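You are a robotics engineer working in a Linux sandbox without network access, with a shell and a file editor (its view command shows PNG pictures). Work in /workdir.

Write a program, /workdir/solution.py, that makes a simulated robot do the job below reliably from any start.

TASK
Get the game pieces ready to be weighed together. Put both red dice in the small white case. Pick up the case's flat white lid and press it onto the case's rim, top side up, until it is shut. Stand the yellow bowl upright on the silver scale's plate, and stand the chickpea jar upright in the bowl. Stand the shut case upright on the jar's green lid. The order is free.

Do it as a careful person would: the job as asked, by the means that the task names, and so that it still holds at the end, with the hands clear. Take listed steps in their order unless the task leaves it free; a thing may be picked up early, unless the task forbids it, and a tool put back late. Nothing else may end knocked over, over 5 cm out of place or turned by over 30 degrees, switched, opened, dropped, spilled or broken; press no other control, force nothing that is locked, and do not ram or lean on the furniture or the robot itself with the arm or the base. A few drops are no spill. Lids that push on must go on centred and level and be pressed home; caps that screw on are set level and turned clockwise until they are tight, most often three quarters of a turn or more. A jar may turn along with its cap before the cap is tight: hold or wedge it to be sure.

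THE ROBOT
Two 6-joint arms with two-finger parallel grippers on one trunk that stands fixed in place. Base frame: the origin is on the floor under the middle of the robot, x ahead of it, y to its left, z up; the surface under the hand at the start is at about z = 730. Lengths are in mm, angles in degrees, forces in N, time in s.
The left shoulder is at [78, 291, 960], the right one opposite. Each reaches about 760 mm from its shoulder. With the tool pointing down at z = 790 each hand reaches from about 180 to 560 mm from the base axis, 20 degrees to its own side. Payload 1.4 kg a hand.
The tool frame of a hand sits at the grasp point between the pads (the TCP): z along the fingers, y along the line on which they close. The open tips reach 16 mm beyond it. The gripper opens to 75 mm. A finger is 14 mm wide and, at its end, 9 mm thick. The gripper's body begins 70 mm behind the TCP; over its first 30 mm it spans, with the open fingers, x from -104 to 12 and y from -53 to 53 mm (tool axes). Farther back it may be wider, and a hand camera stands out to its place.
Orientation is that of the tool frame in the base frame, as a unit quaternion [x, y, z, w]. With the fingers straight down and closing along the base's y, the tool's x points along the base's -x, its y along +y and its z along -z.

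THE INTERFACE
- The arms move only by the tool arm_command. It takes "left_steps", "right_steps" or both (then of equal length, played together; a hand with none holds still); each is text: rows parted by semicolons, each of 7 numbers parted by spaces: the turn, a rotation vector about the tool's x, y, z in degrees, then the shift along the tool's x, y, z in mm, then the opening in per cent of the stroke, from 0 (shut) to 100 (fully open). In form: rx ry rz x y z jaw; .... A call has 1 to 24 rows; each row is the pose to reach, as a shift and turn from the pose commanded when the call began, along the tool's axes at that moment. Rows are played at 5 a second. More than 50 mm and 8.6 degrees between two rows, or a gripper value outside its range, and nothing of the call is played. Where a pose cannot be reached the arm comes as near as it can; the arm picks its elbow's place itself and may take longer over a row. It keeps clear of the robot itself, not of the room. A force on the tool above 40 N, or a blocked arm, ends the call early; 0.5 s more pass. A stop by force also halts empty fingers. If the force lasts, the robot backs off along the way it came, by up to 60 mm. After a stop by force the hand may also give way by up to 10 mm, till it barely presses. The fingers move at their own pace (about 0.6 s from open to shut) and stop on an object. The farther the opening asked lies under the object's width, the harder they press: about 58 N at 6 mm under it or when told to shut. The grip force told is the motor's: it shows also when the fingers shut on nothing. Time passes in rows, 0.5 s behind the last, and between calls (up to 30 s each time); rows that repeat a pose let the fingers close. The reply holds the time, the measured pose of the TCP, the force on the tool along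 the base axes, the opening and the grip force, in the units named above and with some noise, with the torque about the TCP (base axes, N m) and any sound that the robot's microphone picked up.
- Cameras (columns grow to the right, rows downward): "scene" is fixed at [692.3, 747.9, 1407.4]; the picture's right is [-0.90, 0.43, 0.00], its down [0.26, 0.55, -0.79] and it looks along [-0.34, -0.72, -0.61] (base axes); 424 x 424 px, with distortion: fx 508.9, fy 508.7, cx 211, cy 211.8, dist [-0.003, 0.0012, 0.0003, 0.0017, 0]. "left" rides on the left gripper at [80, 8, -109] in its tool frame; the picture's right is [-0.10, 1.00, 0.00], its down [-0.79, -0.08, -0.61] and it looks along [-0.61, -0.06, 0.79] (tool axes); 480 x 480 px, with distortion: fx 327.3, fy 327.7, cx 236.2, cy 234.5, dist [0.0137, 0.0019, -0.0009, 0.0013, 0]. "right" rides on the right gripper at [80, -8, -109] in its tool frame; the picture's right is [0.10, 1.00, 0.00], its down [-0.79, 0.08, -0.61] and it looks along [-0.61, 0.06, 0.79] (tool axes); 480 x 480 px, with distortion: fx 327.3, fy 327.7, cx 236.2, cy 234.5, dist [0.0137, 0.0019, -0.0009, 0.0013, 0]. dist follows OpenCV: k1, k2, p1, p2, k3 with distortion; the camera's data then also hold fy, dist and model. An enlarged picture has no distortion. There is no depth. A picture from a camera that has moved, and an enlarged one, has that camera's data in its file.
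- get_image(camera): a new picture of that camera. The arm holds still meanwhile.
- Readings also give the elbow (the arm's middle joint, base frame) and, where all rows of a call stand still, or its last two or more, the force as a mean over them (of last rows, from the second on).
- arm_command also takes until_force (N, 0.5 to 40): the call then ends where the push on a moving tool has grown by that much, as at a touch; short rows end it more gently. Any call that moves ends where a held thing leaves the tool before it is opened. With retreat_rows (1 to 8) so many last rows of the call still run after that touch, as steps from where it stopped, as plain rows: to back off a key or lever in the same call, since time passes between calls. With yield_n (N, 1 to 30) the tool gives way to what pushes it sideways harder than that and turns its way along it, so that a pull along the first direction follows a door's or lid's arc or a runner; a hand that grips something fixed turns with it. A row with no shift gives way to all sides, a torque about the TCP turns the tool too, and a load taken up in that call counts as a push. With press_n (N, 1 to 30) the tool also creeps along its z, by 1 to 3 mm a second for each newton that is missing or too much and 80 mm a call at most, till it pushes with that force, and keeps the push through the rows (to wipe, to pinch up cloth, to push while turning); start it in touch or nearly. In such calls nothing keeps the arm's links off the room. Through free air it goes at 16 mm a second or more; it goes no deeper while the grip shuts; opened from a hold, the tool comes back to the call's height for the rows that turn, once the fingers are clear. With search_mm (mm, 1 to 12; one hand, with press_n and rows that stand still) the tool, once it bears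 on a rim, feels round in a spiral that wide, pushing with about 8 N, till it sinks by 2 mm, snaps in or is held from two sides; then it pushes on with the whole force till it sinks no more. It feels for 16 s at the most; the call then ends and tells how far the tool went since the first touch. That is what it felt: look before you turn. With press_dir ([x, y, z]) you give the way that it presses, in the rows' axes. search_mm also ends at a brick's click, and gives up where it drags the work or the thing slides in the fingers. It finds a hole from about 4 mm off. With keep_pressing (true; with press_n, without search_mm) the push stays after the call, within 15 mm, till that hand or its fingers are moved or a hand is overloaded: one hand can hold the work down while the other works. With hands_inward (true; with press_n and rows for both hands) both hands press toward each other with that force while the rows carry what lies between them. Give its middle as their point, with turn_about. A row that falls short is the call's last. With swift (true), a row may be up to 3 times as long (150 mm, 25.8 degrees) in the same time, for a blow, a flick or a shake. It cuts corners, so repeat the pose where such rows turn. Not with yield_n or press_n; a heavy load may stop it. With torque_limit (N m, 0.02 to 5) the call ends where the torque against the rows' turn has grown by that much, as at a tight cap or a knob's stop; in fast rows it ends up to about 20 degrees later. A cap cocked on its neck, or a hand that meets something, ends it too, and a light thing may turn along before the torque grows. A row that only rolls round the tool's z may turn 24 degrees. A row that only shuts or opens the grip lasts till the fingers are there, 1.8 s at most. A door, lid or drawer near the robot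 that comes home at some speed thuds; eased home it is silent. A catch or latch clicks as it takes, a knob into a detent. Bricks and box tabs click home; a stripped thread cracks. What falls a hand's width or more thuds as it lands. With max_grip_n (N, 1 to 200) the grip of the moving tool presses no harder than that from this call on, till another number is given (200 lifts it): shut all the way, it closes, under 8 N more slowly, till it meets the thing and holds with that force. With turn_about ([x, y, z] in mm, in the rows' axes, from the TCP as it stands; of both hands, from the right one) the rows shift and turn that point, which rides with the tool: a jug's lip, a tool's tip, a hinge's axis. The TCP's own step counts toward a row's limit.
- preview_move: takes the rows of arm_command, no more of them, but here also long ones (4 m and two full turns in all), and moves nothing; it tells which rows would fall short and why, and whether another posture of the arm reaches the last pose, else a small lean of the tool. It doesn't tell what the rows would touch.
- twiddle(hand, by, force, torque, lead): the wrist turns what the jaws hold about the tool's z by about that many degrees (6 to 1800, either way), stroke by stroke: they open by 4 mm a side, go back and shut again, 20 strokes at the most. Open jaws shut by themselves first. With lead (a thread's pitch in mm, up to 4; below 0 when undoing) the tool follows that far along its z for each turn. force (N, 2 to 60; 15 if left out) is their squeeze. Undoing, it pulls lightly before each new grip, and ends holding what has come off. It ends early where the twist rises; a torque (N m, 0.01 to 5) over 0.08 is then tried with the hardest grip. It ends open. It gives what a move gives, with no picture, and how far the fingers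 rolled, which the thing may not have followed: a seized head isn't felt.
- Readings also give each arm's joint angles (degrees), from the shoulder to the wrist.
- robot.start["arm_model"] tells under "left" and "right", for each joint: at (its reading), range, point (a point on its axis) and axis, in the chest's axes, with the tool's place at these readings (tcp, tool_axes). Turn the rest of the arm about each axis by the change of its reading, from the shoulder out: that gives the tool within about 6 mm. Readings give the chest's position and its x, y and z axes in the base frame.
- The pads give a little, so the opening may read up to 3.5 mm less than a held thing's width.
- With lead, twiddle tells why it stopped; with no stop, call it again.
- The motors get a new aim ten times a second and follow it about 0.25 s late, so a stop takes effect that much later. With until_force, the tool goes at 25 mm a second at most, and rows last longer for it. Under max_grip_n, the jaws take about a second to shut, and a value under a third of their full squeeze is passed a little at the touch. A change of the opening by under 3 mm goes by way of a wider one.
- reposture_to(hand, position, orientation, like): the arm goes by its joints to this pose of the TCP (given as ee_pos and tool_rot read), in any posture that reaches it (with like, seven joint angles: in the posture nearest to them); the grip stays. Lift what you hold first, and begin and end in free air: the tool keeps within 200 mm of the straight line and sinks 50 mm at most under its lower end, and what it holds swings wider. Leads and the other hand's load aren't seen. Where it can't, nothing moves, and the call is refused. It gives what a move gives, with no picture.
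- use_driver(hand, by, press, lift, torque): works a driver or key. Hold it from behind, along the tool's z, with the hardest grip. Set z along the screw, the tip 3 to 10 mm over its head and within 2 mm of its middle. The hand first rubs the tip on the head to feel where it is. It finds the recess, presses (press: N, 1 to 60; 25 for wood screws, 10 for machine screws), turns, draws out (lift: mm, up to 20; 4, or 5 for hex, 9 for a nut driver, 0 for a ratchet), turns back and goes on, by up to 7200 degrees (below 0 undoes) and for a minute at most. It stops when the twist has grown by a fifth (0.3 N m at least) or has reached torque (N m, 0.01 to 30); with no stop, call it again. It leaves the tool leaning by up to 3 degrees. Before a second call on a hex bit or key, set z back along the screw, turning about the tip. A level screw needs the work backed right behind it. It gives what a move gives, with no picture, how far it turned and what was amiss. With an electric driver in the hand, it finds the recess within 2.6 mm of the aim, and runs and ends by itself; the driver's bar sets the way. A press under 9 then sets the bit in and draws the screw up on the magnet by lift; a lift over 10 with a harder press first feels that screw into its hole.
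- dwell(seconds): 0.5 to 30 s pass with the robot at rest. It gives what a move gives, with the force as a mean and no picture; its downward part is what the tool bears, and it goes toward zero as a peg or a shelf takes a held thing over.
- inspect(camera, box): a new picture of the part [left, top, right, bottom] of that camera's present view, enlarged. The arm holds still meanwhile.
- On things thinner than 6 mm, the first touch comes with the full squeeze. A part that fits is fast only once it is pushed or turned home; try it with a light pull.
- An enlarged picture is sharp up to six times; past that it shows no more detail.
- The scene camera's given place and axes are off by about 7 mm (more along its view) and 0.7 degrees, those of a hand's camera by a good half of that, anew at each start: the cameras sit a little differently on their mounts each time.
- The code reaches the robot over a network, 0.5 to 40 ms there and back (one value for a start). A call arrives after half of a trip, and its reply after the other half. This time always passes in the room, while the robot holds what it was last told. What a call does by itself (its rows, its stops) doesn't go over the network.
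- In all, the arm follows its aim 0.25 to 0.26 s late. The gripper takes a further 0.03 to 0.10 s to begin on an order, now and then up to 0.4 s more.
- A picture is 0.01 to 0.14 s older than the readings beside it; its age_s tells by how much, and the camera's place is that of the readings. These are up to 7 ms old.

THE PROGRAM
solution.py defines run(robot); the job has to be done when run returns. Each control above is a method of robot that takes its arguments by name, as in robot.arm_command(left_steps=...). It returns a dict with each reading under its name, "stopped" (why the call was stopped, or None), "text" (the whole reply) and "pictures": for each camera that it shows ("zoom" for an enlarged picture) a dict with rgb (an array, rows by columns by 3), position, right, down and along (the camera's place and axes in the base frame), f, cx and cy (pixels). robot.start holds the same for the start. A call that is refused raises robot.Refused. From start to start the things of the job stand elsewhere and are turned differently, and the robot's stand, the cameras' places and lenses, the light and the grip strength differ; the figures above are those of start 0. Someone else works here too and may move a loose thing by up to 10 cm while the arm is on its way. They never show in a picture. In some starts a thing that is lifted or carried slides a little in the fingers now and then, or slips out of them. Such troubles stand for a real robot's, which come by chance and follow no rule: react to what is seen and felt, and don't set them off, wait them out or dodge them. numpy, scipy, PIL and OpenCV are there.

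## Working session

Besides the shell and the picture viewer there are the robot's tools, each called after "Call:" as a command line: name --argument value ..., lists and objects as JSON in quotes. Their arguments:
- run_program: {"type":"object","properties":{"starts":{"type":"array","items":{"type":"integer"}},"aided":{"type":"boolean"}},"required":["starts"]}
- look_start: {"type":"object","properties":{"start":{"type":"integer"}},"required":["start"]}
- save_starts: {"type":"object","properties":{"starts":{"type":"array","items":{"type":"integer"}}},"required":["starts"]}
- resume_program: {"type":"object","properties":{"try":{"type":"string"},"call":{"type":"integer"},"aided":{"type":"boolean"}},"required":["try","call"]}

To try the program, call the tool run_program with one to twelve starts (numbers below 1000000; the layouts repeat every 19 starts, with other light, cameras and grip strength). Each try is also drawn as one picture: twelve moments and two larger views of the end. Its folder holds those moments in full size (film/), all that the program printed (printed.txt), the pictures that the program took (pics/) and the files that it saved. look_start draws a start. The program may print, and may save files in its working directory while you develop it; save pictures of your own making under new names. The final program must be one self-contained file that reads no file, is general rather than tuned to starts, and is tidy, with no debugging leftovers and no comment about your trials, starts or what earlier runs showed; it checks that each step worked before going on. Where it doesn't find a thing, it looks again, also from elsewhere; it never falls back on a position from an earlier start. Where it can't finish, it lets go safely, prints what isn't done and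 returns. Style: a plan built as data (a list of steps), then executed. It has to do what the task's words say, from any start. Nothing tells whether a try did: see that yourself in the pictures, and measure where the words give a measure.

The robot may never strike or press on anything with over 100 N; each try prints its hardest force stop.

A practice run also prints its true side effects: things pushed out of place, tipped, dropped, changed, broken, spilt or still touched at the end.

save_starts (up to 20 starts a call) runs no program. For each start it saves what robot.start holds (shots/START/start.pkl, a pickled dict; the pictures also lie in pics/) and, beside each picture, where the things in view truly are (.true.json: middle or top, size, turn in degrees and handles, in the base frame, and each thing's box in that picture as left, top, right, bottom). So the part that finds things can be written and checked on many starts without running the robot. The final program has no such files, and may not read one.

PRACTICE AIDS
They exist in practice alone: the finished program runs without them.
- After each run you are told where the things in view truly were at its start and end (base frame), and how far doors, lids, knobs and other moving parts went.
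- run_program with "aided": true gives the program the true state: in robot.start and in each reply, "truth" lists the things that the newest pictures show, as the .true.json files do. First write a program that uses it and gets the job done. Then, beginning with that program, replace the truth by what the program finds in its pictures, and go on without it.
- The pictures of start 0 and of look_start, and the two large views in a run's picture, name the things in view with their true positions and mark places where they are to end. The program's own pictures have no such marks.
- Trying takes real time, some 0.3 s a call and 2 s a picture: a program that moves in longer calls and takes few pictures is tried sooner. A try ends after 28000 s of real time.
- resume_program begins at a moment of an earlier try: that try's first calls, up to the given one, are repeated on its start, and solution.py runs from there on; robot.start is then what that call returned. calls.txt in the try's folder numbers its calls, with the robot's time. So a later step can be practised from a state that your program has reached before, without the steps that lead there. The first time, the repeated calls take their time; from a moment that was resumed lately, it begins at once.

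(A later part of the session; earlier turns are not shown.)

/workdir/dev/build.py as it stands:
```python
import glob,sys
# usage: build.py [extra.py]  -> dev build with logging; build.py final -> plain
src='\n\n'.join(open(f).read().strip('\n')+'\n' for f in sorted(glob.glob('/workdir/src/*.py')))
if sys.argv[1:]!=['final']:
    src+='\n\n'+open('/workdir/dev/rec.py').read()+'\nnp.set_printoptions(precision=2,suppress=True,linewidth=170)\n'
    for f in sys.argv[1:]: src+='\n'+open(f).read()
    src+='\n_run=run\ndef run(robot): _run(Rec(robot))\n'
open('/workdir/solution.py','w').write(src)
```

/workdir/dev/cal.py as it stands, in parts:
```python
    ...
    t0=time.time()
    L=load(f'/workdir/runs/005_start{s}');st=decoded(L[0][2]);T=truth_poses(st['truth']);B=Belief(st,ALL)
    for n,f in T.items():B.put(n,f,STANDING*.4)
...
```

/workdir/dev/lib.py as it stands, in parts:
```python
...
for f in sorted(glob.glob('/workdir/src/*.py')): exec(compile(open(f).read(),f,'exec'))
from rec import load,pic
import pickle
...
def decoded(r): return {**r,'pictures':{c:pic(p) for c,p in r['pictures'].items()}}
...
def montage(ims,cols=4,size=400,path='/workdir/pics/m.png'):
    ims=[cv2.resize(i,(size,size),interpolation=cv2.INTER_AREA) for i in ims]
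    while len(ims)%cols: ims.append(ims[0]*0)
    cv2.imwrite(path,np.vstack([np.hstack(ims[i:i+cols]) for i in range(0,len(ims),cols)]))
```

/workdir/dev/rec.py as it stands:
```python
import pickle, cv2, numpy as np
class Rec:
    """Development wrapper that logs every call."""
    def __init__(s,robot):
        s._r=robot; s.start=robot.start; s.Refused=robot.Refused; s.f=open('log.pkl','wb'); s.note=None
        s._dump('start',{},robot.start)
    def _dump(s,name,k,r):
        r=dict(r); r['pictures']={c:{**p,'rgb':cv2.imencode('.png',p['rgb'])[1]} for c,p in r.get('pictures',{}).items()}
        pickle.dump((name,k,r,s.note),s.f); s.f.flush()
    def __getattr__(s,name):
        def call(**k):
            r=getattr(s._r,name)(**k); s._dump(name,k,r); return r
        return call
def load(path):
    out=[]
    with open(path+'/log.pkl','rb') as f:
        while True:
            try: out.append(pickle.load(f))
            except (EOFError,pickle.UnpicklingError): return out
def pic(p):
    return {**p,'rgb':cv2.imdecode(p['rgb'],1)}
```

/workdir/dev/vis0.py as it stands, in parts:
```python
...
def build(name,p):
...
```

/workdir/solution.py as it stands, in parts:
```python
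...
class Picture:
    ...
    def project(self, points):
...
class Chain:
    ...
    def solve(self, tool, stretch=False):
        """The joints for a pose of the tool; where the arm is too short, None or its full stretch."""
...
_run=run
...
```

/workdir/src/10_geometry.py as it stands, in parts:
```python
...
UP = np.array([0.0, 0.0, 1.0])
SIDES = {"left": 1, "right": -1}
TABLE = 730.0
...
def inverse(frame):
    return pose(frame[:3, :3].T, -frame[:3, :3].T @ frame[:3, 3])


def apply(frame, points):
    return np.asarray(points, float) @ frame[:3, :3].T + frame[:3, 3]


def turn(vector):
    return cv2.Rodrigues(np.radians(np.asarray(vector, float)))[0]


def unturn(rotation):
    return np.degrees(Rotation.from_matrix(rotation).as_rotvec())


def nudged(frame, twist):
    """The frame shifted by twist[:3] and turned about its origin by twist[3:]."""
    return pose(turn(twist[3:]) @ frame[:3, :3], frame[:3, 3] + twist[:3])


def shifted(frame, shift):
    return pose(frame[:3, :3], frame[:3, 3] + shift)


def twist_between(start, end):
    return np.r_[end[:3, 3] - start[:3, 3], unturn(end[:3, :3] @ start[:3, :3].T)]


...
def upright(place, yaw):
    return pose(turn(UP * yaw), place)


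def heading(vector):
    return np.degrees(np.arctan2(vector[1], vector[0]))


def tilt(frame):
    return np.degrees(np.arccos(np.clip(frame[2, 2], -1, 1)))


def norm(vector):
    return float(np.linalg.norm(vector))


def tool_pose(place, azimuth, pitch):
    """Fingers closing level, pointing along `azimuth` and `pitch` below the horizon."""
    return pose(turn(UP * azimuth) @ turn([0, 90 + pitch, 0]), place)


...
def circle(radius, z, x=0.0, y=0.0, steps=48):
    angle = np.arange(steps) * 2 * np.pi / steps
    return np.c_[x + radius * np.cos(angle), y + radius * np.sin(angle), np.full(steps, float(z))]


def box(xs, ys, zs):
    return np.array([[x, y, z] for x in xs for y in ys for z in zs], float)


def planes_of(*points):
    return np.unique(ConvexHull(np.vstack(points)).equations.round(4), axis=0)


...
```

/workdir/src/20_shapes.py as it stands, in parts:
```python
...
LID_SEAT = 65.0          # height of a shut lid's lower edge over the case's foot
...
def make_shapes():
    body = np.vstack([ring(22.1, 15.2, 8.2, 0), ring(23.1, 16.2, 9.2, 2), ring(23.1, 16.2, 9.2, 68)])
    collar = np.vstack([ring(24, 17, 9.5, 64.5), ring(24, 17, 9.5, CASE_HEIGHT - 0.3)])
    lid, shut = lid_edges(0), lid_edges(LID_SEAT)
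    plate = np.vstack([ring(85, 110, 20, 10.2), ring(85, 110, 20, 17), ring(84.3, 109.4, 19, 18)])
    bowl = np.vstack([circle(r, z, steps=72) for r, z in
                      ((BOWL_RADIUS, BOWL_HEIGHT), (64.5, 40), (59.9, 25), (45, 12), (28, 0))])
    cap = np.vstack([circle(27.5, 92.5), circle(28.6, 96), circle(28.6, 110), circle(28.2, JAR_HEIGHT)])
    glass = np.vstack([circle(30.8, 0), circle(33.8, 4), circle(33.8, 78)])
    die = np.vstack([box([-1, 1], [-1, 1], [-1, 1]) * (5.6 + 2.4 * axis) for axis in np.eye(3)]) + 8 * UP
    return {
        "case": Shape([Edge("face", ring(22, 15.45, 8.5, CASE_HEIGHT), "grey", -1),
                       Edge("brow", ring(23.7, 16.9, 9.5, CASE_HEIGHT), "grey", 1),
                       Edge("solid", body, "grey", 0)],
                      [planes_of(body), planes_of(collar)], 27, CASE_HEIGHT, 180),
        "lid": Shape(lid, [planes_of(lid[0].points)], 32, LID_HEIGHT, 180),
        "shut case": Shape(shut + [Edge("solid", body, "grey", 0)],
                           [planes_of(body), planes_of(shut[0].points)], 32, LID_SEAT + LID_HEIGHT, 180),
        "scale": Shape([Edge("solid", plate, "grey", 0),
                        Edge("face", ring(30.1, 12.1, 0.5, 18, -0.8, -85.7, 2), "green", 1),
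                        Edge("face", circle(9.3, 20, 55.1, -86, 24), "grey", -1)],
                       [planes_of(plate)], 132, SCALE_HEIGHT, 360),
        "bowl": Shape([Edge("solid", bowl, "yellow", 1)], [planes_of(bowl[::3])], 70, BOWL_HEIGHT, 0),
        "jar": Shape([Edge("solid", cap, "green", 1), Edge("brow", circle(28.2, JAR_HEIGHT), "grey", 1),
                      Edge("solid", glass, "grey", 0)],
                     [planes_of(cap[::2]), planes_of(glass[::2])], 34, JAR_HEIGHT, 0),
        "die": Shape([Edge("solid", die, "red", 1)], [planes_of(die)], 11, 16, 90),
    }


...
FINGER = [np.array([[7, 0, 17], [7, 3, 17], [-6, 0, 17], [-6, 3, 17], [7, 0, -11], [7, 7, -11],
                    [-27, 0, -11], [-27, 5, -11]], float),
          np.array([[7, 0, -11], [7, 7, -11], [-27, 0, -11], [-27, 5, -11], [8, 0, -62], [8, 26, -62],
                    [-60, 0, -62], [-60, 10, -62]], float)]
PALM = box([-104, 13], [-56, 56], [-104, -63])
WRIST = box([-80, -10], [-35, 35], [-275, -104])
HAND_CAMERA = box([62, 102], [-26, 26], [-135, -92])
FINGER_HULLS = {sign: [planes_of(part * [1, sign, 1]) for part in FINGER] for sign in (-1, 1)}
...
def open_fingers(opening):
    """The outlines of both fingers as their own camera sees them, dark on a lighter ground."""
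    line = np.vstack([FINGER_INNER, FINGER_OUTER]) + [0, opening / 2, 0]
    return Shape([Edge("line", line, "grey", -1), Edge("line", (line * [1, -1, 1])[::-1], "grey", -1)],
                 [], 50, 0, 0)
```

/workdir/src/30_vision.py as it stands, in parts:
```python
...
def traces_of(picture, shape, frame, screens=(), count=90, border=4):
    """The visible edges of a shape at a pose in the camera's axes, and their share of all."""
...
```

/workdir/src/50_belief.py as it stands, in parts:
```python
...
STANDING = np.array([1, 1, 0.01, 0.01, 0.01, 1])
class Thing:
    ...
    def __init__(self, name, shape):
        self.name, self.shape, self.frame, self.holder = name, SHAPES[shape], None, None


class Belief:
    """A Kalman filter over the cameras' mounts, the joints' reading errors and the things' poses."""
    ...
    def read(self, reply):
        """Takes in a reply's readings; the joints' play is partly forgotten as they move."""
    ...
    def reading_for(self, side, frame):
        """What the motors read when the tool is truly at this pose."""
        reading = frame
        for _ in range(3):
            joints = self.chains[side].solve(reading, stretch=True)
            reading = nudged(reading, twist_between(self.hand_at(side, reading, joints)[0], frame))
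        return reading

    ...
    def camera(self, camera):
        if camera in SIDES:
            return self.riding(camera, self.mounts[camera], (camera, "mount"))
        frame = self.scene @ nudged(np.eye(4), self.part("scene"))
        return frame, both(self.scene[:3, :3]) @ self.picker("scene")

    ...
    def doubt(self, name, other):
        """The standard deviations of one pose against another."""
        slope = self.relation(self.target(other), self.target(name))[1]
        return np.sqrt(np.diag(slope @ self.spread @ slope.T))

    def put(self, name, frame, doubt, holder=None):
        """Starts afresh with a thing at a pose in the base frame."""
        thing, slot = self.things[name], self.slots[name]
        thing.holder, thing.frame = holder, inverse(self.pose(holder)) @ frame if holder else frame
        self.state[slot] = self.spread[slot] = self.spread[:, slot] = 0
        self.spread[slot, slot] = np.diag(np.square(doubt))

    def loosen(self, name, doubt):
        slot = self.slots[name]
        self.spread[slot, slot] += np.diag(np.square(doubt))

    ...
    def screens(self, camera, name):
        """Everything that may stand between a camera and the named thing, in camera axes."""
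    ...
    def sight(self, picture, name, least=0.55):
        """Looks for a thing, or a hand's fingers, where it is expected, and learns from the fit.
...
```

```bash
cd /workdir
python3 - <<'E'
p='src/10_geometry.py';s=open(p).read()
s=s.replace('''def planes_of(*points):''','''def skin(corners, spacing):
    """Points all over a body with eight corners, given in the order of `box`."""
    grid = corners.reshape(2, 2, 2, 3)
    for axis in range(3):
        first, last = np.take(grid, 0, axis), np.take(grid, 1, axis)
        grid = np.linspace(first, last, int(np.abs(last - first).max() // spacing) + 2, axis=axis)
    outside = np.ones(grid.shape[:3], bool)
    outside[1:-1, 1:-1, 1:-1] = False
    return grid[outside]


def planes_of(*points):''')
s=s.replace('''def tilt(frame):''','''def wrapped(angle, period=360):
    return (angle + period / 2) % period - period / 2


def tilt(frame):''')
open(p,'w').write(s)
p='src/20_shapes.py';s=open(p).read()
s=s.replace("[planes_of(cap[::2]), planes_of(glass[::2])]","[planes_of(cap[::2]), planes_of(glass[::2], circle(28, 90, steps=24))]")
s+='''

def hand_skin(opening):
    """Points on a hand, and the gap that each has to keep beyond the fingers' own."""
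    fingers = np.vstack([skin(FINGER[0], 9), skin(FINGER[1], 15)]) + [0, opening / 2, 0]
    body = np.vstack([skin(PALM, 26), skin(WRIST, 30), skin(HAND_CAMERA, 20)])
    points = np.vstack([fingers, fingers * [1, -1, 1], body])
    return points, np.clip((5 - points[:, 2]) / 8, 0, 10)
'''
s=s.replace("HAND_CAMERA = box([62, 102]","HAND_CAMERA = box([55, 102]")
open(p,'w').write(s)
E
cat > src/60_arm.py <<'E'
# ---------------------------------------------------------------- moving an arm

FULL_OPENING = 75.0
SLANT = tool_pose([0, 0, 0], 0, 60)[:3, :3]
TRUNK_FRONT = 85.0


class Trouble(Exception):
    """A move, a grip or a look did not go as planned."""


class Room:
    """The table, the robot's trunk and the things as obstacles for one hand and what it holds."""

    def __init__(self, belief, opening, load=None, skip=()):
        self.points, self.margins = hand_skin(opening)
        if load is not None:
            shape, frame = load
            carried = apply(frame, np.vstack([edge.points[::3] for edge in shape.edges]))
            self.points = np.vstack([self.points, carried])
            self.margins = np.r_[self.margins, np.zeros(len(carried))]
        self.things = [(inverse(belief.pose(name)), thing.shape) for name, thing in belief.things.items()
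                       if thing.frame is not None and not thing.holder and name not in skip]

    def gap(self, hand, slack=0.0):
        """The least gap left at this pose of the hand; the table's counts for `slack` more."""
        points = apply(hand, self.points)
        least = min((points[:, 2] - TABLE - self.margins).min() + slack, points[:, 0].min() - TRUNK_FRONT + 20)
        for view, shape in self.things:
            local = apply(view, points)
            near = (np.hypot(local[:, 0], local[:, 1]) < shape.radius + 45) & (local[:, 2] < shape.height + 45)
            if near.any():
                for planes in shape.hulls:
                    outside = (local[near] @ planes[:, :3].T + planes[:, 3]).max(1)
                    least = min(least, (outside - self.margins[near]).min())
        return least


class Arm:
    """Brings one tool to true poses. `aim` is the pose last commanded, in the motors' own terms."""

    def __init__(self, robot, belief, side):
        self.robot, self.belief, self.side, self.chain = robot, belief, side, belief.chains[side]
        self.aim, self.opening, self.force = belief.readings[side], FULL_OPENING, np.zeros(3)
        self.load = None

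    def pose(self):
        return self.belief.pose(self.side)

    def width(self):
        return self.belief.openings[self.side]

    def room(self, skip=()):
        load = None
        if self.load:
            load = self.belief.things[self.load].shape, inverse(self.pose()) @ self.belief.pose(self.load)
        return Room(self.belief, self.width(), load, skip)

    def polar(self, frame):
        """A pose as reach, bearing, height, yaw off the bearing, and lean."""
        offset = frame[:3, 3] - self.chain.points[0]
        bearing, yaw = heading(offset), heading(frame[:3, 1]) - 90
        lean = unturn(turn(-UP * yaw) @ frame[:3, :3] @ SLANT.T)
        return np.r_[np.hypot(*offset[:2]), bearing, frame[2, 3], wrapped(yaw - bearing), lean]

    def framed(self, polar):
        reach, bearing, height, yaw = polar[:4]
        place = self.chain.points[0] + turn(UP * bearing) @ [reach, 0, 0]
        return pose(turn(UP * (bearing + yaw)) @ turn(polar[4:]) @ SLANT, [place[0], place[1], height])

    def reaches(self, frame, bend=14):
        """Whether the tool gets to a true pose, with the elbow still bent by so many degrees."""
        shift = self.belief.footings[self.side][:3] @ self.belief.state
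        joints = self.chain.solve(shifted(frame, -shift))
        if joints is None or joints[2] < bend:
            return False
        return min(self.chain.room(joints), self.chain.room(joints - self.belief.part((self.side, "offset")))) > bend / 4

    def between(self, start, end, step):
        """Poses from one to another that swing round the shoulder and keep a carried thing level."""
        first, last = self.polar(start), self.polar(end)
        change = last - first
        length = norm([change[0], np.radians(change[1]) * max(first[0], last[0]), change[2]])
        angle = abs(change[1] + change[3]) + norm(change[4:])
        count = int(max(length / step, angle / min(7.5, step / 4))) + 1
        return [self.framed(first + change * k / count) for k in range(1, count + 1)]

    def play(self, aims, **options):
        for first in range(0, len(aims), 24):
            part = aims[first:first + 24]
            steps = [inverse(self.aim) @ aim for aim in part]
            rows = [(*unturn(step[:3, :3]), *step[:3, 3], 100 * self.opening / FULL_OPENING) for step in steps]
            text = ";".join(" ".join(f"{value:.2f}" for value in row) for row in rows)
            reply = self.robot.arm_command(**{self.side + "_steps": text}, **options)
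            self.belief.read(reply)
            self.aim, self.force = part[-1], np.array(reply[self.side + "_ft_force"])
            if reply["stopped"] or "out of reach" in reply["text"]:
                self.aim = self.belief.readings[self.side]
                raise Trouble(reply["stopped"] or "a pose is out of reach")

    def nudge(self, twist, step=8, rests=1):
        count = int(max(norm(twist[:3]) / step, norm(twist[3:]) / min(7.5, step / 2))) + 1
        aims = [nudged(self.aim, twist * k / count) for k in range(1, count + 1)]
        self.play(aims + aims[-1:] * rests)

    def miss(self, goal):
        """The twist by which the reading has to change for the tool to be at a true pose."""
        return twist_between(self.belief.readings[self.side], self.belief.reading_for(self.side, goal))

    def glide(self, goal, step=15):
        self.nudge(self.miss(goal), step)

    def settle(self, goal, tolerance, step=8):
        """Corrects the aim until the tool rests within some mm of a pose; tells whether it does."""
        gain, pushed = 1.0, np.zeros(3)
        for _ in range(9):
            miss = self.miss(goal)
            if norm(miss[:3] * [1, 1, 0.7]) < tolerance and norm(miss[3:]) < 0.4 + 0.4 * tolerance:
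                return True
            if self.force[2] > 12 and miss[2] < 0:
                return False
            self.nudge(miss * gain, step)
            gain = 0.8
        return False

    def grip(self, opening):
        rows = 2 + int(abs(opening - self.width()) / 25)
        self.opening = opening
        self.play([self.aim] * rows)

    def route(self, goal, room):
        """Corner poses of a free way to a pose: straight there, or else over the obstacles."""
        start = self.pose()
        wanted = [min(20, room.gap(end) - 3) for end in (start, goal)]
        lowest = max(start[2, 3], goal[2, 3])
        for height in [None, *np.arange(lowest, 1130, 25)]:
            corners = [start, goal]
            if height is not None:
                corners[1:1] = [self.raised(start, height), self.raised(goal, height)]
            way = [frame for a, b in zip(corners, corners[1:]) for frame in self.between(a, b, 25)]
            ends = [[norm((frame - end)[:3, 3]) for end in (start, goal)] for frame in way]
            if all(room.gap(frame) > min(20, wanted[0] + a / 5, wanted[1] + b / 5) for frame, (a, b) in zip(way, ends)) \
                    and all(self.reaches(frame, 6) for frame in way[1:]):
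                return corners[1:]
        raise Trouble("there is no free way")

    def raised(self, frame, height):
        """The pose at another height, drawn in toward the shoulder as far as the reach demands."""
        polar = self.polar(frame)
        polar[2] = height
        while polar[0] > 300 and not self.reaches(self.framed(polar), 20):
            polar[0] -= 15
        return self.framed(polar)

    def travel(self, goal):
        """Goes to a pose through free air, keeping the sag that the aim now makes up for."""
        reading = self.belief.readings[self.side]
        sag = twist_between(reading, self.aim) * bool(self.load)
        aims = [self.aim]
        for corner in self.route(goal, self.room()):
            aim = nudged(self.belief.reading_for(self.side, corner), sag)
            aims += self.between(aims[-1], aim, 28 if self.load else 45)
        self.play(aims[1:] + aims[-1:] * 2)

    def lower(self, goal, beyond, push=4.0):
        """Goes down to a pose and at most `beyond` under it, until it bears; tells how far above it is."""
        miss = self.miss(goal)
        for _ in range(30):
            if self.force[2] > push or miss[2] > beyond:
                break
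            step = np.r_[0.6 * miss[:2], -np.clip(-0.6 * miss[2], 3.5, 12), 0.6 * miss[3:]]
            self.nudge(step, 4)
            miss = self.miss(goal)
            debug("   lower", miss, self.force)
        return -miss[2]
E
cat > src/70_eyes.py <<'E'
# ---------------------------------------------------------------- looking

FOUND_DOUBT = np.array([6, 6, 0.01, 0.01, 0.01, 8])
HELD_DRIFT = np.array([0.7, 0.2, 0.7, 0.3, 1.0, 0.3])


class Eyes:
    """Takes pictures and feeds them to the belief."""

    def __init__(self, robot, belief):
        self.robot, self.belief = robot, belief
        self.views = {camera: Picture(camera, data) for camera, data in robot.start["pictures"].items()}

    def picture(self, camera):
        return Picture(camera, self.robot.get_image(camera=camera)["pictures"][camera])

    def window(self, camera, place, radius):
        """The square of a camera's view that holds a ball, or None if that is out of view."""
        view, seen = self.views[camera], apply(inverse(self.belief.camera(camera)[0]), place)
        middle = view.project(seen)
        if seen[2] < 40 or middle.min() < 0 or middle.max() > view.size:
            return None
        side = int(np.clip(2.2 * radius * view.focus[0] / seen[2], view.size / 6, view.size))
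        left, top = np.clip(middle - side / 2, 0, view.size - side).astype(int).tolist()
        return [left, top, left + side, top + side]

    def close_up(self, camera, name, margin=12):
        """An enlarged picture of the place where a thing is thought to be, if that is in view."""
        shape = self.belief.things[name].shape
        middle = apply(self.belief.pose(name), UP * shape.height / 2)
        window = self.window(camera, middle, np.hypot(shape.radius, shape.height / 2) + margin)
        if window is None:
            return None
        return Picture(camera, self.robot.inspect(camera=camera, box=window)["pictures"]["zoom"])

    def study(self, picture, wanted=()):
        """Sights all known things in a picture, the wanted ones last; gives the verdicts."""
        things, verdicts = self.belief.things, {}
        known = [name for name, thing in things.items() if thing.frame is not None]
        for name in sorted(known, key=lambda n: (n in wanted, -things[n].shape.radius)):
            self.belief.loosen(name, HELD_DRIFT if things[name].holder else 0.25 * STANDING)
            verdicts[name] = self.belief.sight(picture, name)
        debug("  study", picture.camera, verdicts)
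        return verdicts

    def look(self, camera, *wanted):
        """Looks with one camera, and closer at wanted things that stay in doubt; gives the verdicts."""
        verdicts = self.study(self.picture(camera), wanted)
        for name in wanted:
            if verdicts.get(name) is False:
                closer = self.close_up(camera, name)
                verdicts[name] = closer and self.belief.sight(closer, name)
        return verdicts
E
cat > src/80_job.py <<'E'
# ---------------------------------------------------------------- grips

# frame: the tool in the thing's axes; way: the direction of the approach in tool axes; depth: how
# far the tips pass the thing's top; width: what the shut fingers should read.
Grasp = namedtuple("Grasp", "frame way depth opening width cost")
PAD = np.array([-2.0, 0.0, 10.0])


def level_grasps(height, clearance, sides, pitches, spare, depth):
    """Grips with the fingers closing level; `sides` lists each azimuth with the width across it."""
    result = []
    for azimuth, width, cost in sides:
        for pitch in pitches:
            frame = tool_pose([0, 0, 0], azimuth, pitch)
            frame = shifted(frame, UP * height - apply(frame, PAD))
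            frame = shifted(frame, UP * max(0, clearance - apply(frame, FINGER[0])[:, 2].min()))
            result.append(Grasp(frame, UP, depth, min(width + spare, FULL_OPENING), width, cost + (90 - pitch) / 2))
    return result


def rim_grasps():
    """Grips on the bowl's wall, one finger inside, leaning along the rim by various angles."""
    result = []
    for azimuth in range(0, 360, 15):
        for flip in (0, 180):
            for lean in (0, 15, 30, 42, 52, 60):
                wall = pose(turn([-17, 0, 0]) @ turn([0, 0, flip]), [0, 63.0, 41.0])
                slope = tool_pose([0, 0, 0], 0, 90 - lean)
                frame = upright([0, 0, 0], azimuth) @ wall @ shifted(slope, -apply(slope, PAD))
                result.append(Grasp(frame, -slope[2, :3], 24, 42, 4, lean / 2))
    return result


STEEP, ANY_PITCH = (90, 82, 74, 66, 58, 50), (90, 80, 70, 60, 50, 42, 35, 29, 23, 18)
GRASPS = {
    "die": level_grasps(8, 2.0, [(a, 16, 0) for a in range(0, 360, 90)], STEEP, 24, 15),
    "lid": level_grasps(4, 0.5, [(0, 39, 0), (180, 39, 0), (90, 55, 8), (270, 55, 8)], STEEP, 22, 10),
    "bowl": rim_grasps(),
    "jar": level_grasps(104, 0, [(a, 57, 0) for a in range(0, 360, 15)], ANY_PITCH, 30, 38),
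    "shut case": level_grasps(58, 0, [(0, 39, 0), (180, 39, 0), (90, 55, 8), (270, 55, 8)], ANY_PITCH, 24, 38),
}


def backed(frame, way, distance):
    return frame @ pose(None, -distance * np.asarray(way))


# ---------------------------------------------------------------- the job

THINGS = {"bowl": "bowl", "jar": "jar", "scale": "scale", "case": "case", "lid": "lid", "die 1": "die", "die 2": "die"}
# Where a thing is to go: the poses that will do, and how high above them it comes in.
Target = namedtuple("Target", "frames rise")
STAND_OFF = 45


class Job:
    def __init__(self, robot):
        self.belief = Belief(robot.start, THINGS)
        self.eyes = Eyes(robot, self.belief)
        self.arms = {side: Arm(robot, self.belief, side) for side in SIDES}
        self.working = None
        for side in SIDES:
            self.belief.sight(self.eyes.views[side], side)

    # ---- choosing an arm and a grip

    def awkwardness(self, arm, hand):
        reach, _, _, yaw = arm.polar(hand)[:4]
        return (yaw / 22) ** 2 + (max(0, reach - 420) / 40) ** 2 / 2 + (max(0, 260 - reach) / 20) ** 2

    def placings(self, arm, local, target):
        hands = [frame @ inverse(local) for frame in target.frames]
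        return sorted(((self.awkwardness(arm, hand), k, hand) for k, hand in enumerate(hands)), key=lambda p: p[:2])

    def can_place(self, arm, hand, target, room, bend):
        above = shifted(hand, UP * target.rise)
        return arm.reaches(hand, bend) and arm.reaches(above, bend) and room.gap(hand, 10) > 5

    def choose(self, name, frame, target, support):
        """The easiest arm and grip that take a thing from one pose to a target, or None."""
        grasps = GRASPS[self.belief.things[name].kind]
        picks = [(grasp.cost + self.awkwardness(arm, frame @ grasp.frame), arm, grasp)
                 for arm in self.arms.values() for grasp in grasps]
        picks = sorted((pick for pick in picks if pick[0] < 130), key=lambda pick: pick[0])
        rooms = {opening: [Room(self.belief, opening, None, skip) for skip in ([name], [name, support])]
                 for opening in {grasp.opening for grasp in grasps}}
        for bend in (36, 22, 12):
            best = (np.inf, None, None)
            for cost, arm, grasp in picks:
                hand, (here, there) = frame @ grasp.frame, rooms[grasp.opening]
                start = backed(hand, grasp.way, grasp.depth + STAND_OFF)
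                if cost >= best[0] or not all(arm.reaches(f, bend) for f in (hand, start, shifted(hand, 30 * UP))) \
                        or min(here.gap(hand, 10), here.gap(start)) < 5:
                    continue
                for more, _, end in self.placings(arm, inverse(grasp.frame), target)[:5]:
                    if cost + more < best[0] and self.can_place(arm, end, target, there, bend):
                        best = (cost + more, arm, grasp)
            if best[1]:
                return best[1:]
        return None

    # ---- single moves

    def park(self, arm):
        sign = SIDES[arm.side]
        arm.travel(tool_pose([260, 440 * sign, 1010], 30 * sign, 80))

    def use(self, arm):
        if self.working not in (None, arm):
            self.park(self.working)
        self.working = arm

    def pick(self, arm, name, grasp):
        belief, thing = self.belief, self.belief.things[name]
        self.use(arm)
        arm.grip(grasp.opening)
        for distance in (grasp.depth + STAND_OFF, grasp.depth + 8):
            goal = backed(belief.pose(name) @ grasp.frame, grasp.way, distance)
            if distance > grasp.depth + 8:
                arm.travel(goal)
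            else:
                arm.settle(goal, 3, 12)
            if not self.eyes.look(arm.side, name)[name]:
                raise Trouble(f"the {name} is not where it was")
        goal = belief.pose(name) @ grasp.frame
        arm.settle(backed(goal, grasp.way, grasp.depth + 6), 2)
        arm.settle(goal, 1.5, 6)
        debug("  at grasp", arm.miss(goal), arm.force)
        arm.grip(0)
        debug("  width", arm.width())
        if abs(arm.width() - grasp.width) > 5:
            raise Trouble(f"the fingers missed the {name}")
        belief.put(name, belief.pose(name), [2, 2, 2, 3, 3, 3], arm.side)
        arm.load = name
        arm.glide(shifted(arm.pose(), 35 * UP), 8)
        arm.settle(shifted(goal, 35 * UP), 4)
        debug("  lifted", arm.force, twist_between(belief.readings[arm.side], arm.aim))
        self.eyes.look(arm.side, name)

    def release(self, arm, grasp, doubt, frame=None):
        name, arm.load = arm.load, None
        frame = self.belief.pose(name) if frame is None else frame
        arm.grip(min(arm.width() + 16, FULL_OPENING))
        self.belief.put(name, frame, doubt)
        arm.settle(backed(arm.pose(), grasp.way, grasp.depth + 25), 6, 10)

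    def hold_over(self, arm, target_of, support):
        """Carries the held thing over its target, looking at both on the way down; gives the hand's goal."""
        belief, name = self.belief, arm.load

        def local():
            return inverse(arm.pose()) @ belief.pose(name)

        target, room = target_of(), Room(belief, arm.width(), None, [support])
        options = [k for bend in (30, 10) for _, k, hand in self.placings(arm, local(), target)
                   if self.can_place(arm, hand, target, room, bend)]
        if not options:
            raise Trouble(f"the {name} can't be put down as it is held")

        def goal():
            return target_of().frames[options[0]] @ inverse(local())

        arm.travel(shifted(goal(), UP * target.rise))
        self.eyes.look(arm.side, support, name)
        return goal
E
cat > dev/x_aided.py <<'E'
def debug(*a): print(*a)
NAMES={'small case':'case','small case lid':'lid','bowl':'bowl','chickpea jar lid':'jar','dice':'die','kitchen scale pan':'scale'}
def truth_poses(truth):
    out={}
    for t in truth:
        if t['name'] in NAMES:
            n=NAMES[t['name']];p=np.array(t.get('centre',t.get('top')),float);R=turn([0,0,t['yaw']]);p[2]=730
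            if n=='scale':p=p-R@[0,17.5,0]
            if n=='die':n='die 2' if 'die 1' in out else 'die 1'
            out[n]=pose(R,p)
    return out
def tell(robot,*names):
    r=robot.get_image(camera='scene')
    for t in r['truth']:
        if any(n in t['name'] for n in names): print('   TRUTH',{k:v for k,v in t.items() if k not in('box','size')})
def run(robot):
    J=Job(robot);B=J.belief
    for n,f in truth_poses(robot.start['truth']).items(): B.put(n,f,STANDING*1)
    for v in J.eyes.views.values(): J.eyes.study(v)
    for a in J.arms.values(): J.park(a)
    def over(sup,z,yaws,rise,off=[0,0,0]):
        return lambda: Target([B.pose(sup)@upright(np.array(off)+UP*z,y) for y in yaws],rise)
    for d in ('die 1','die 2'):
        T=over('case',67,range(0,360,90),45);arm,g=J.choose(d,B.pose(d),T(),'case');print(d,arm.side,arm.polar(B.pose(d)@g.frame))
        J.pick(arm,d,g);goal=J.hold_over(arm,T,'case')
        arm.settle(shifted(goal(),UP*12),2);J.eyes.look(arm.side,'case',d);arm.settle(shifted(goal(),UP*10),1.2);arm.settle(goal(),1.5,4);print('drop',arm.miss(goal()))
        J.eyes.look(arm.side,'case',d)
        arm.grip(22);arm.load=None;B.things[d].frame=None;B.things[d].holder=None
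        arm.glide(shifted(arm.pose(),UP*50));J.eyes.look(arm.side,'case');tell(robot,'dice','small case')
    T=over('case',LID_SEAT,(0,180),50);arm,g=J.choose('lid',B.pose('lid'),T(),'case');print('lid',arm.side,arm.polar(B.pose('lid')@g.frame))
    J.pick(arm,'lid',g);goal=J.hold_over(arm,T,'case')
    arm.settle(shifted(goal(),UP*25),2);J.eyes.look(arm.side,'case','lid');arm.settle(shifted(goal(),UP*12),1);J.eyes.look(arm.side,'case','lid');arm.settle(shifted(goal(),UP*11),1)
    print('doubt',B.doubt('lid','case'));tell(robot,'small case')
    for push in (4,8,12,16,20):
        print('push',push,arm.lower(goal(),8,push));J.eyes.picture(arm.side);tell(robot,'small case')
    arm.grip(60);arm.glide(shifted(arm.pose(),UP*70));J.eyes.picture(arm.side);tell(robot,'small case')
E
sed -i 's/self.name, self.shape, self.frame, self.holder = name, SHAPES\[shape\], None, None/self.kind, self.shape, self.frame, self.holder = shape, SHAPES[shape], None, None/' src/50_belief.py
python3 dev/build.py dev/x_aided.py; python3 -c "
import solution as s
print(len(s.hand_skin(30)[0]), s.GRASPS['bowl'][0], s.GRASPS['bowl'][3].frame, s.GRASPS['lid'][0],s.GRASPS['die'][0])"
```

```text
496 Grasp(frame=array([[-1.  ,  0.  ,  0.  , -2.  ],
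       [-0.  ,  0.96, -0.29, 65.92],
       [-0.  , -0.29, -0.96, 50.56],
       [ 0.  ,  0.  ,  0.  ,  1.  ]]), way=array([ 0., -0.,  1.]), depth=24, opening=42, width=4, cost=0.0) [[-0.74  0.    0.67 -8.18]
 [-0.2   0.96 -0.22 64.78]
 [-0.64 -0.29 -0.71 46.83]
 [ 0.    0.    0.    1.  ]] Grasp(frame=array([[-1. ,  0. ,  0. , -2. ],
       [ 0. ,  1. ,  0. ,  0. ],
       [-0. ,  0. , -1. , 17.5],
       [ 0. ,  0. ,  0. ,  1. ]]), way=array([0., 0., 1.]), depth=10, opening=61, width=39, cost=0.0) Grasp(frame=array([[-1.,  0.,  0., -2.],
       [ 0.,  1.,  0.,  0.],
       [-0.,  0., -1., 19.],
       [ 0.,  0.,  0.,  1.]]), way=array([0., 0., 1.]), depth=15, opening=40, width=16, cost=0.0)
```

Call:
run_program --starts '[0]' --aided true

```text
start 0: the program crashed; ended at 75 s after 65 calls; force stops 1, the hardest at 40 N; side effects: none; picture: runs/008_start0/film.png
truly, at the start (base frame, mm): dice middle [227.0, 29.0, 738.0], turned -3.0 degrees; small case middle [392.0, -15.0, 765.0], turned 104.0 degrees; dice middle [419.0, 227.0, 738.0], turned 85.0 degrees; bowl middle [511.0, -261.0, 758.0], turned -19.0 degrees; kitchen scale pan top [648.0, -68.0, 748.0], turned -135.0 degrees; chickpea jar middle [631.0, 216.0, 784.0], turned -16.0 degrees; chickpea jar lid middle [631.0, 216.0, 834.0], turned -16.0 degrees; small case lid middle [503.0, 107.0, 735.0], turned -135.0 degrees; kitchen scale tare button middle [536.0, -34.0, 749.0], slid to -0.0 (shut 0.0, open 2.0); kitchen scale middle [636.0, -56.0, 739.0], turned -135.0 degrees
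truly, at the end (base frame, mm): small case middle [391.0, -12.0, 765.0], turned 98.0 degrees; dice middle [420.0, 231.0, 738.0], turned 85.0 degrees; bowl middle [511.0, -261.0, 758.0], turned -19.0 degrees; kitchen scale pan top [648.0, -68.0, 748.0], turned -135.0 degrees; chickpea jar middle [631.0, 216.0, 784.0], turned -16.0 degrees; chickpea jar lid middle [631.0, 216.0, 834.0], turned -16.0 degrees; small case lid middle [503.0, 107.0, 735.0], turned -135.0 degrees; kitchen scale tare button middle [536.0, -34.0, 749.0], slid to -0.0 (shut 0.0, open 2.0); kitchen scale middle [636.0, -56.0, 739.0], turned -135.0 degrees
truly, parts that move: kitchen scale tare button slides from 0 (shut) to 2 (open) mm: -0 at the start, -0 to -0 on the way, -0 at the end
one, 'die 1': True}
  at grasp [-1.48 -1.9  -2.72 -0.17  0.01  0.14] [-1.  -2.2 10.7]
  width 14.4
  lifted [-0.2  1.  -1.8] [ 2.63  5.13  3.25  0.9  -0.47  0.08]
  study right {'scale': None, 'bowl': None, 'jar': None, 'lid': None, 'case': None, 'die 2': None, 'die 1': True}
  study right {'scale': True, 'bowl': None, 'jar': None, 'lid': True, 'die 2': True, 'case': True, 'die 1': True}
  study right {'scale': None, 'bowl': None, 'jar': None, 'lid': True, 'die 2': None, 'case': False, 'die 1': True}
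drop [ 0.28  0.3  -0.13  0.07 -0.21  0.05]
  study right {'scale': None, 'bowl': None, 'jar': None, 'lid': True, 'die 2': None, 'case': False, 'die 1': None}
  study right {'scale': None, 'bowl': None, 'jar': None, 'lid': True, 'die 2': None, 'case': False}
   TRUTH {'name': 'dice', 'centre': [386.0, -17.0, 742.0], 'yaw': -80.0, 'tilt': 0, 'foot_top_z': [734.0, 750.0]}
   TRUTH {'name': 'small case', 'centre': [391.0, -12.0, 765.0], 'yaw': 98.0, 'tilt': 0, 'foot_top_z': [730.0, 801.0]}
   TRUTH {'name': 'dice', 'centre': [419.0, 227.0, 738.0], 'yaw': 85.0, 'tilt': 0, 'foot_top_z': [730.0, 746.0]}
   TRUTH {'name': 'small case lid', 'centre': [503.0, 107.0, 735.0], 'yaw': -135.0, 'tilt': 0, 'foot_top_z': [730.0, 739.0]}
die 2 left [363.57 -11.39 749.     6.43  -0.    30.    -0.  ]
  study left {'scale': None, 'bowl': None, 'jar': None, 'lid': True, 'case': None, 'die 2': True}
  study left {'scale': None, 'bowl': None, 'jar': None, 'lid': True, 'case': None, 'die 2': False}
  at grasp [-3.8   0.49 -2.88  0.05  0.77 -0.02] [ 4.2 -0.8 12.3]
Traceback (most recent call last):
  File "solution.py", line 1224, in run
    def run(robot): _run(Rec(robot))
                    ~~~~^^^^^^^^^^^^
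  File "solution.py", line 1210, in run
    J.pick(arm,d,g);goal=J.hold_over(arm,T,'case')
    ~~~~~~^^^^^^^^^
  File "solution.py", line 1123, in pick
    arm.grip(0)
    ~~~~~~~~^^^
  File "solution.py", line 891, in grip
    self.play([self.aim] * rows)
    ~~~~~~~~~^^^^^^^^^^^^^^^^^^^
  File "solution.py", line 861, in play
    raise Trouble(reply["stopped"] or "a pose is out of reach")
<run_path>.Trouble: stopped in row 1 (left hand): the force on the tool passed its limit at 40 N (the readings are from after the stop); the commanded pose is now the measured one
```

```bash
cd /workdir; head -12 runs/008_start0/printed.txt | cut -c1-200; cat > dev/show.py <<'E'
from lib import *
# show.py run [indices of pictures | 'list'] : montage of raw pictures
L=load('/workdir/runs/'+sys.argv[1]);P=[(i,n,k,r) for i,(n,k,r,_) in enumerate(L) if i and r['pictures']]
if len(sys.argv)<3:print([(j,i,n[0],k.get('camera')) for j,(i,n,k,r) in enumerate(P)]);sys.exit()
ims=[]
for j in eval(sys.argv[2]):
    im=pic(list(P[j][3]['pictures'].values())[0])['rgb'][:,:,::-1].copy();cv2.putText(im,str(j),(5,25),0,.8,(0,0,255),2);ims.append(im)
montage(ims,int(sys.argv[3]) if len(sys.argv)>3 else 3,480)
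E
cd dev; python3 show.py 008_start0; python3 show.py 008_start0 '[1,2,3,4,6,12]'
```

```text
  study scene {'scale': True, 'bowl': True, 'jar': True, 'lid': True, 'case': True, 'die 1': False, 'die 2': False}
  study right {'scale': True, 'bowl': True, 'jar': None, 'lid': True, 'case': True, 'die 1': False, 'die 2': None}
  study left {'scale': True, 'bowl': None, 'jar': None, 'lid': True, 'case': True, 'die 1': None, 'die 2': False}
die 1 right [367.22  62.97 749.    24.03  -0.    30.     0.  ]
  study right {'scale': None, 'bowl': None, 'jar': None, 'lid': None, 'case': None, 'die 2': None, 'die 1': True}
  study right {'scale': None, 'bowl': None, 'jar': None, 'lid': None, 'case': None, 'die 2': None, 'die 1': True}
  at grasp [-1.48 -1.9  -2.72 -0.17  0.01  0.14] [-1.  -2.2 10.7]
  width 14.4
  lifted [-0.2  1.  -1.8] [ 2.63  5.13  3.25  0.9  -0.47  0.08]
  study right {'scale': None, 'bowl': None, 'jar': None, 'lid': None, 'case': None, 'die 2': None, 'die 1': True}
  study right {'scale': True, 'bowl': None, 'jar': None, 'lid': True, 'die 2': True, 'case': True, 'die 1': True}
  study right {'scale': None, 'bowl': None, 'jar': None, 'lid': True, 'die 2': None, 'case': False, 'die 1': True}
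[(0, 5, 'g', 'right'), (1, 12, 'g', 'right'), (2, 27, 'g', 'right'), (3, 29, 'g', 'right'), (4, 34, 'g', 'right'), (5, 35, 'i', 'right'), (6, 38, 'g', 'right'), (7, 39, 'i', 'right'), (8, 42, 'g', 'right'), (9, 43, 'i', 'right'), (10, 44, 'g', 'scene'), (11, 48, 'g', 'left'), (12, 50, 'g', 'left'), (13, 51, 'i', 'left')]
```

View /workdir/pics/m.png

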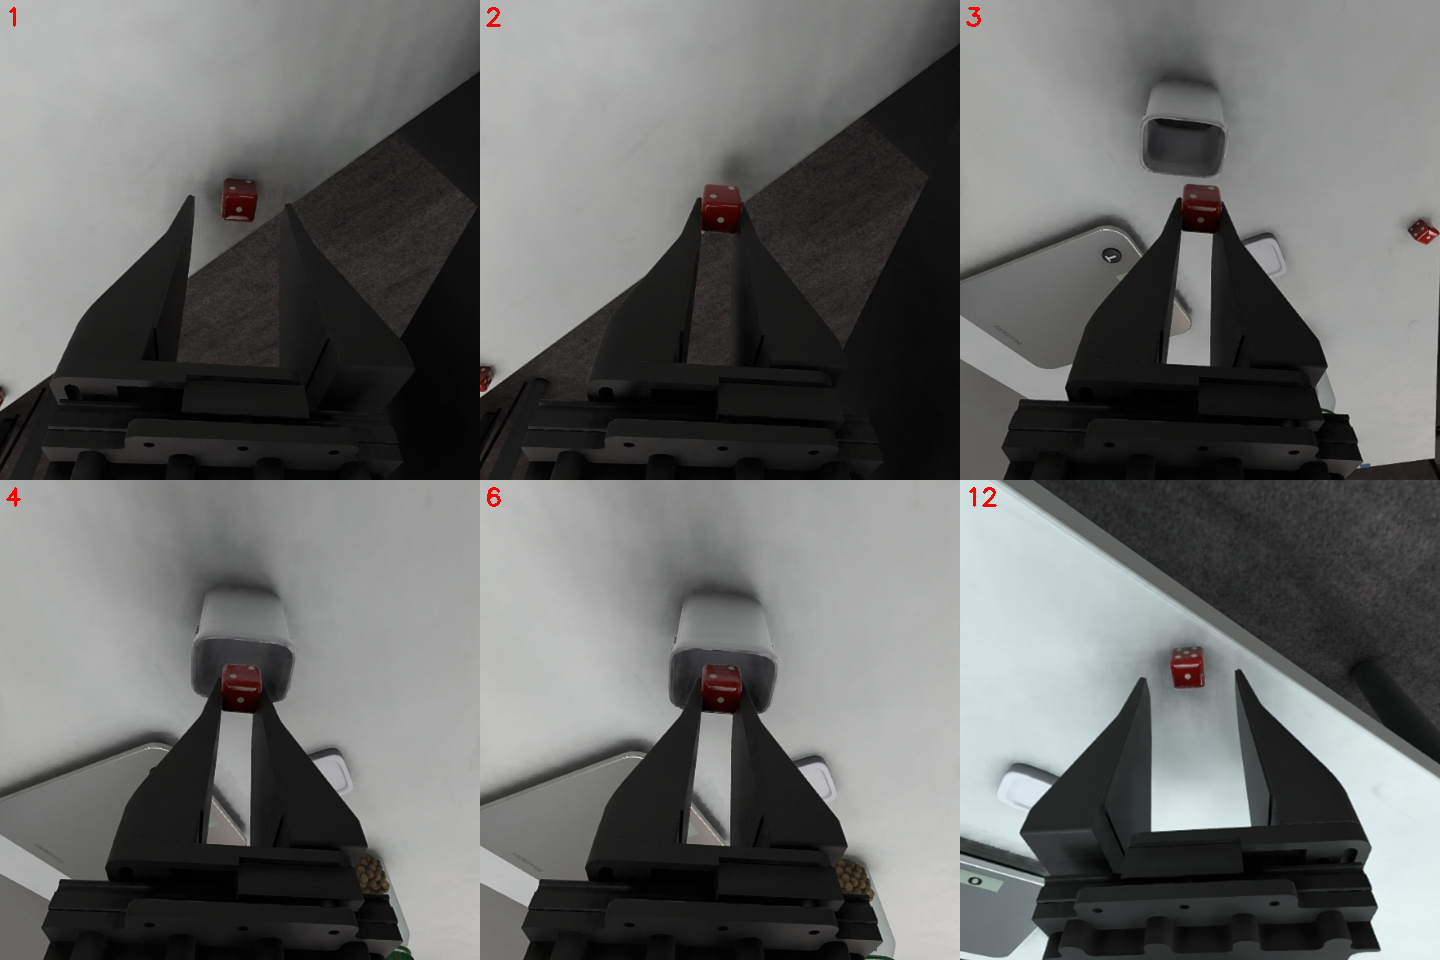

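```bash
cd /workdir; python3 - <<'E'
p='dev/rec.py';s=open(p).read()
s=s.replace("        pickle.dump((name,k,r,s.note),s.f)","""        B=getattr(s,'belief',None)
        if B is not None and r['pictures']:
            r['belief']=dict(state=B.state,spread=B.spread.astype('f8'),joints=B.joints,readings=B.readings,openings=B.openings,payloads=B.payloads,things={n:(t.kind,t.frame,t.holder) for n,t in B.things.items()})
        pickle.dump((name,k,r,s.note),s.f)""")
s=s.replace("    def __getattr__(s,name):\n","    def __getattr__(s,name):\n        if name=='belief':return None\n")
open(p,'w').write(s)
p='dev/build.py';s=open(p).read()
s=s.replace("def run(robot): _run(Rec(robot))","def run(robot):\\n    R=Rec(robot);init=Belief.__init__\\n    def hook(self,*a): init(self,*a);R.belief=self\\n    Belief.__init__=hook\\n    _run(R)")
open(p,'w').write(s)
p='dev/lib.py';s=open(p).read()
s=s.replace("from rec import","def debug(*a):pass\nfrom rec import")
s+='''
def pictures_of(run):
    L=load('/workdir/runs/'+run);st=decoded(L[0][2]);return st,[(n,k,r) for n,k,r,_ in L[1:] if r['pictures']]
def restore(st,entry):
    n,k,r=entry;b=r['belief'];B=Belief(st,{n:t[0] for n,t in b['things'].items()})
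    for key in ('state','spread'):setattr(B,key,b[key].copy())
    for key in ('joints','readings','openings','payloads'):setattr(B,key,dict(b[key]))
    for n,(kind,frame,holder) in b['things'].items():B.things[n].frame=frame;B.things[n].holder=holder
    return B,Picture(k['camera'],pic(list(r['pictures'].values())[0]))
def closeup(B,P,name,size=480,fit=None):
    sh=open_fingers(B.openings[name]) if name in SIDES else B.things[name].shape
    fr=inverse(B.camera(P.camera)[0])@B.pose(name) if fit is None else fit
    c=apply(fr,UP*sh.height/2);u=P.project(c);r=1.25*np.hypot(sh.radius,sh.height/2)*P.focus[0]/c[2];k=size/2/r
    im=cv2.warpAffine(P.rgb[:,:,::-1],np.array([[k,0,size/2-k*u[0]],[0,k,size/2-k*u[1]]]),(size,size),flags=cv2.INTER_CUBIC)
    for t in traces_of(P,sh,fr,B.screens(P.camera,name),50)[0]:
        for v in (t.pixels-u)*k+size/2: cv2.circle(im,(int(v[0]*16),int(v[1]*16)),16,(255,0,255),-1,cv2.LINE_AA,4)
    return im
'''
open(p,'w').write(s)
E
cd dev; python3 - <<'E'
from lib import *
L=load('/workdir/runs/008_start0')
for n,k,r,_ in L[50:]:
    if 'time' in r:print(r['time'],r['left_ee_pos'],r['left_ft_force'],r['left_torque'],r['left_gripper_width'],list(k.values())[0].split(';')[-1])
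for t in L[44][2]['truth']:print(t)
E
```

```text
62.1 [424.0, 228.0, 764.9] [-0.9, 1.2, 2.5] [-0.02, 0.02, -0.04] 40.1 -0.23 -0.37 0.15 1.10 -1.87 2.19 53.33
63.1 [422.7, 226.7, 763.4] [-0.3, 0.4, 1.2] [-0.03, -0.02, -0.04] 40.1 -0.15 0.27 0.12 3.10 -1.63 1.27 53.33
64.0 [417.4, 227.3, 760.2] [-1.1, 0.6, 1.2] [0.0, 0.01, -0.06] 40.1 0.13 0.25 0.02 2.25 -0.44 0.06 53.33
65.0 [417.5, 227.5, 760.3] [-1.5, 0.5, 0.8] [-0.01, 0.03, -0.03] 40.1 0.18 -0.29 0.02 -1.91 -0.29 -2.59 53.33
65.9 [420.2, 227.0, 763.3] [2.0, 0.0, 0.1] [0.03, 0.03, -0.02] 40.1 0.18 -0.29 0.02 -1.92 -0.30 -2.58 53.33
67.5 [424.0, 225.5, 747.4] [0.0, 1.2, 2.5] [0.05, 0.05, -0.04] 40.1 0.11 -0.21 0.14 0.32 -0.46 21.06 53.33
68.4 [423.9, 225.5, 746.1] [4.1, 0.1, 3.3] [0.14, 0.04, -0.02] 40.1 0.05 0.61 0.11 3.78 0.40 4.03 53.33
69.3 [423.8, 225.9, 745.9] [5.4, -0.5, 5.6] [0.09, 0.07, -0.01] 40.1 0.06 0.70 -0.08 3.71 0.41 3.02 53.33
70.3 [423.2, 225.9, 745.8] [-1.2, 0.6, 6.3] [0.14, -0.02, 0.03] 40.1 0.06 0.80 0.01 3.55 0.12 2.90 53.33
71.2 [423.2, 225.7, 745.6] [1.6, 0.0, 7.5] [0.14, 0.03, -0.05] 40.1 -0.04 0.62 0.01 3.05 0.19 2.85 53.33
72.1 [423.1, 225.9, 745.5] [3.3, -0.7, 8.7] [0.11, 0.02, 0.02] 40.1 -0.04 0.62 0.01 3.02 0.19 2.88 53.33
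73.1 [423.1, 226.2, 745.3] [3.3, -1.1, 9.2] [0.19, 0.01, -0.02] 40.1 0.06 0.61 -0.08 2.93 0.20 2.66 53.33
74.0 [422.9, 226.0, 745.3] [4.2, -0.8, 12.3] [0.22, 0.04, -0.02] 39.9 0.05 0.62 0.02 2.88 -0.03 2.53 53.33
74.9 [423.1, 229.8, 746.7] [0.1, 0.0, 0.6] [0.06, 0.01, -0.04] 22.5 0.00 0.00 0.00 0.00 0.00 0.00 0.00
{'name': 'dice', 'centre': [386.0, -17.0, 742.0], 'size': [16.0, 16.0, 16.0], 'yaw': -80.0, 'tilt': 0, 'foot_top_z': [734.0, 750.0]}
{'name': 'small case', 'centre': [391.0, -12.0, 765.0], 'size': [48.0, 34.0, 71.0], 'yaw': 98.0, 'tilt': 0, 'foot_top_z': [730.0, 801.0]}
{'name': 'dice', 'centre': [419.0, 227.0, 738.0], 'size': [16.0, 16.0, 16.0], 'yaw': 85.0, 'tilt': 0, 'foot_top_z': [730.0, 746.0]}
{'name': 'bowl', 'centre': [511.0, -261.0, 758.0], 'size': [140.0, 136.0, 56.0], 'yaw': -19.0, 'tilt': 0, 'foot_top_z': [730.0, 786.0]}
{'name': 'kitchen scale pan', 'top': [648.0, -68.0, 748.0], 'size': [146.0, 140.0], 'yaw': -135.0}
{'name': 'chickpea jar', 'centre': [631.0, 216.0, 784.0], 'size': [68.0, 68.0, 108.0], 'yaw': -16.0, 'tilt': 0, 'foot_top_z': [730.0, 838.0]}
{'name': 'chickpea jar lid', 'centre': [631.0, 216.0, 834.0], 'size': [58.0, 57.0, 15.0], 'yaw': -16.0, 'tilt': 0, 'foot_top_z': [826.0, 841.0]}
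{'name': 'kitchen scale tare button', 'centre': [536.0, -34.0, 749.0], 'handles': [[536.0, -34.0, 751.0]], 'moves': 'slides', 'axis': [0.0, 0.0, -1.0], 'now': -0.0, 'shut_open': [0.0, 2.0]}
{'name': 'small case lid', 'centre': [503.0, 107.0, 735.0], 'size': [58.0, 41.0, 10.0], 'yaw': -135.0, 'tilt': 0, 'foot_top_z': [730.0, 739.0]}
{'name': 'kitchen scale', 'centre': [636.0, -56.0, 739.0], 'size': [170.0, 220.0, 18.0], 'yaw': -135.0, 'tilt': 0, 'foot_top_z': [730.0, 748.0]}
```

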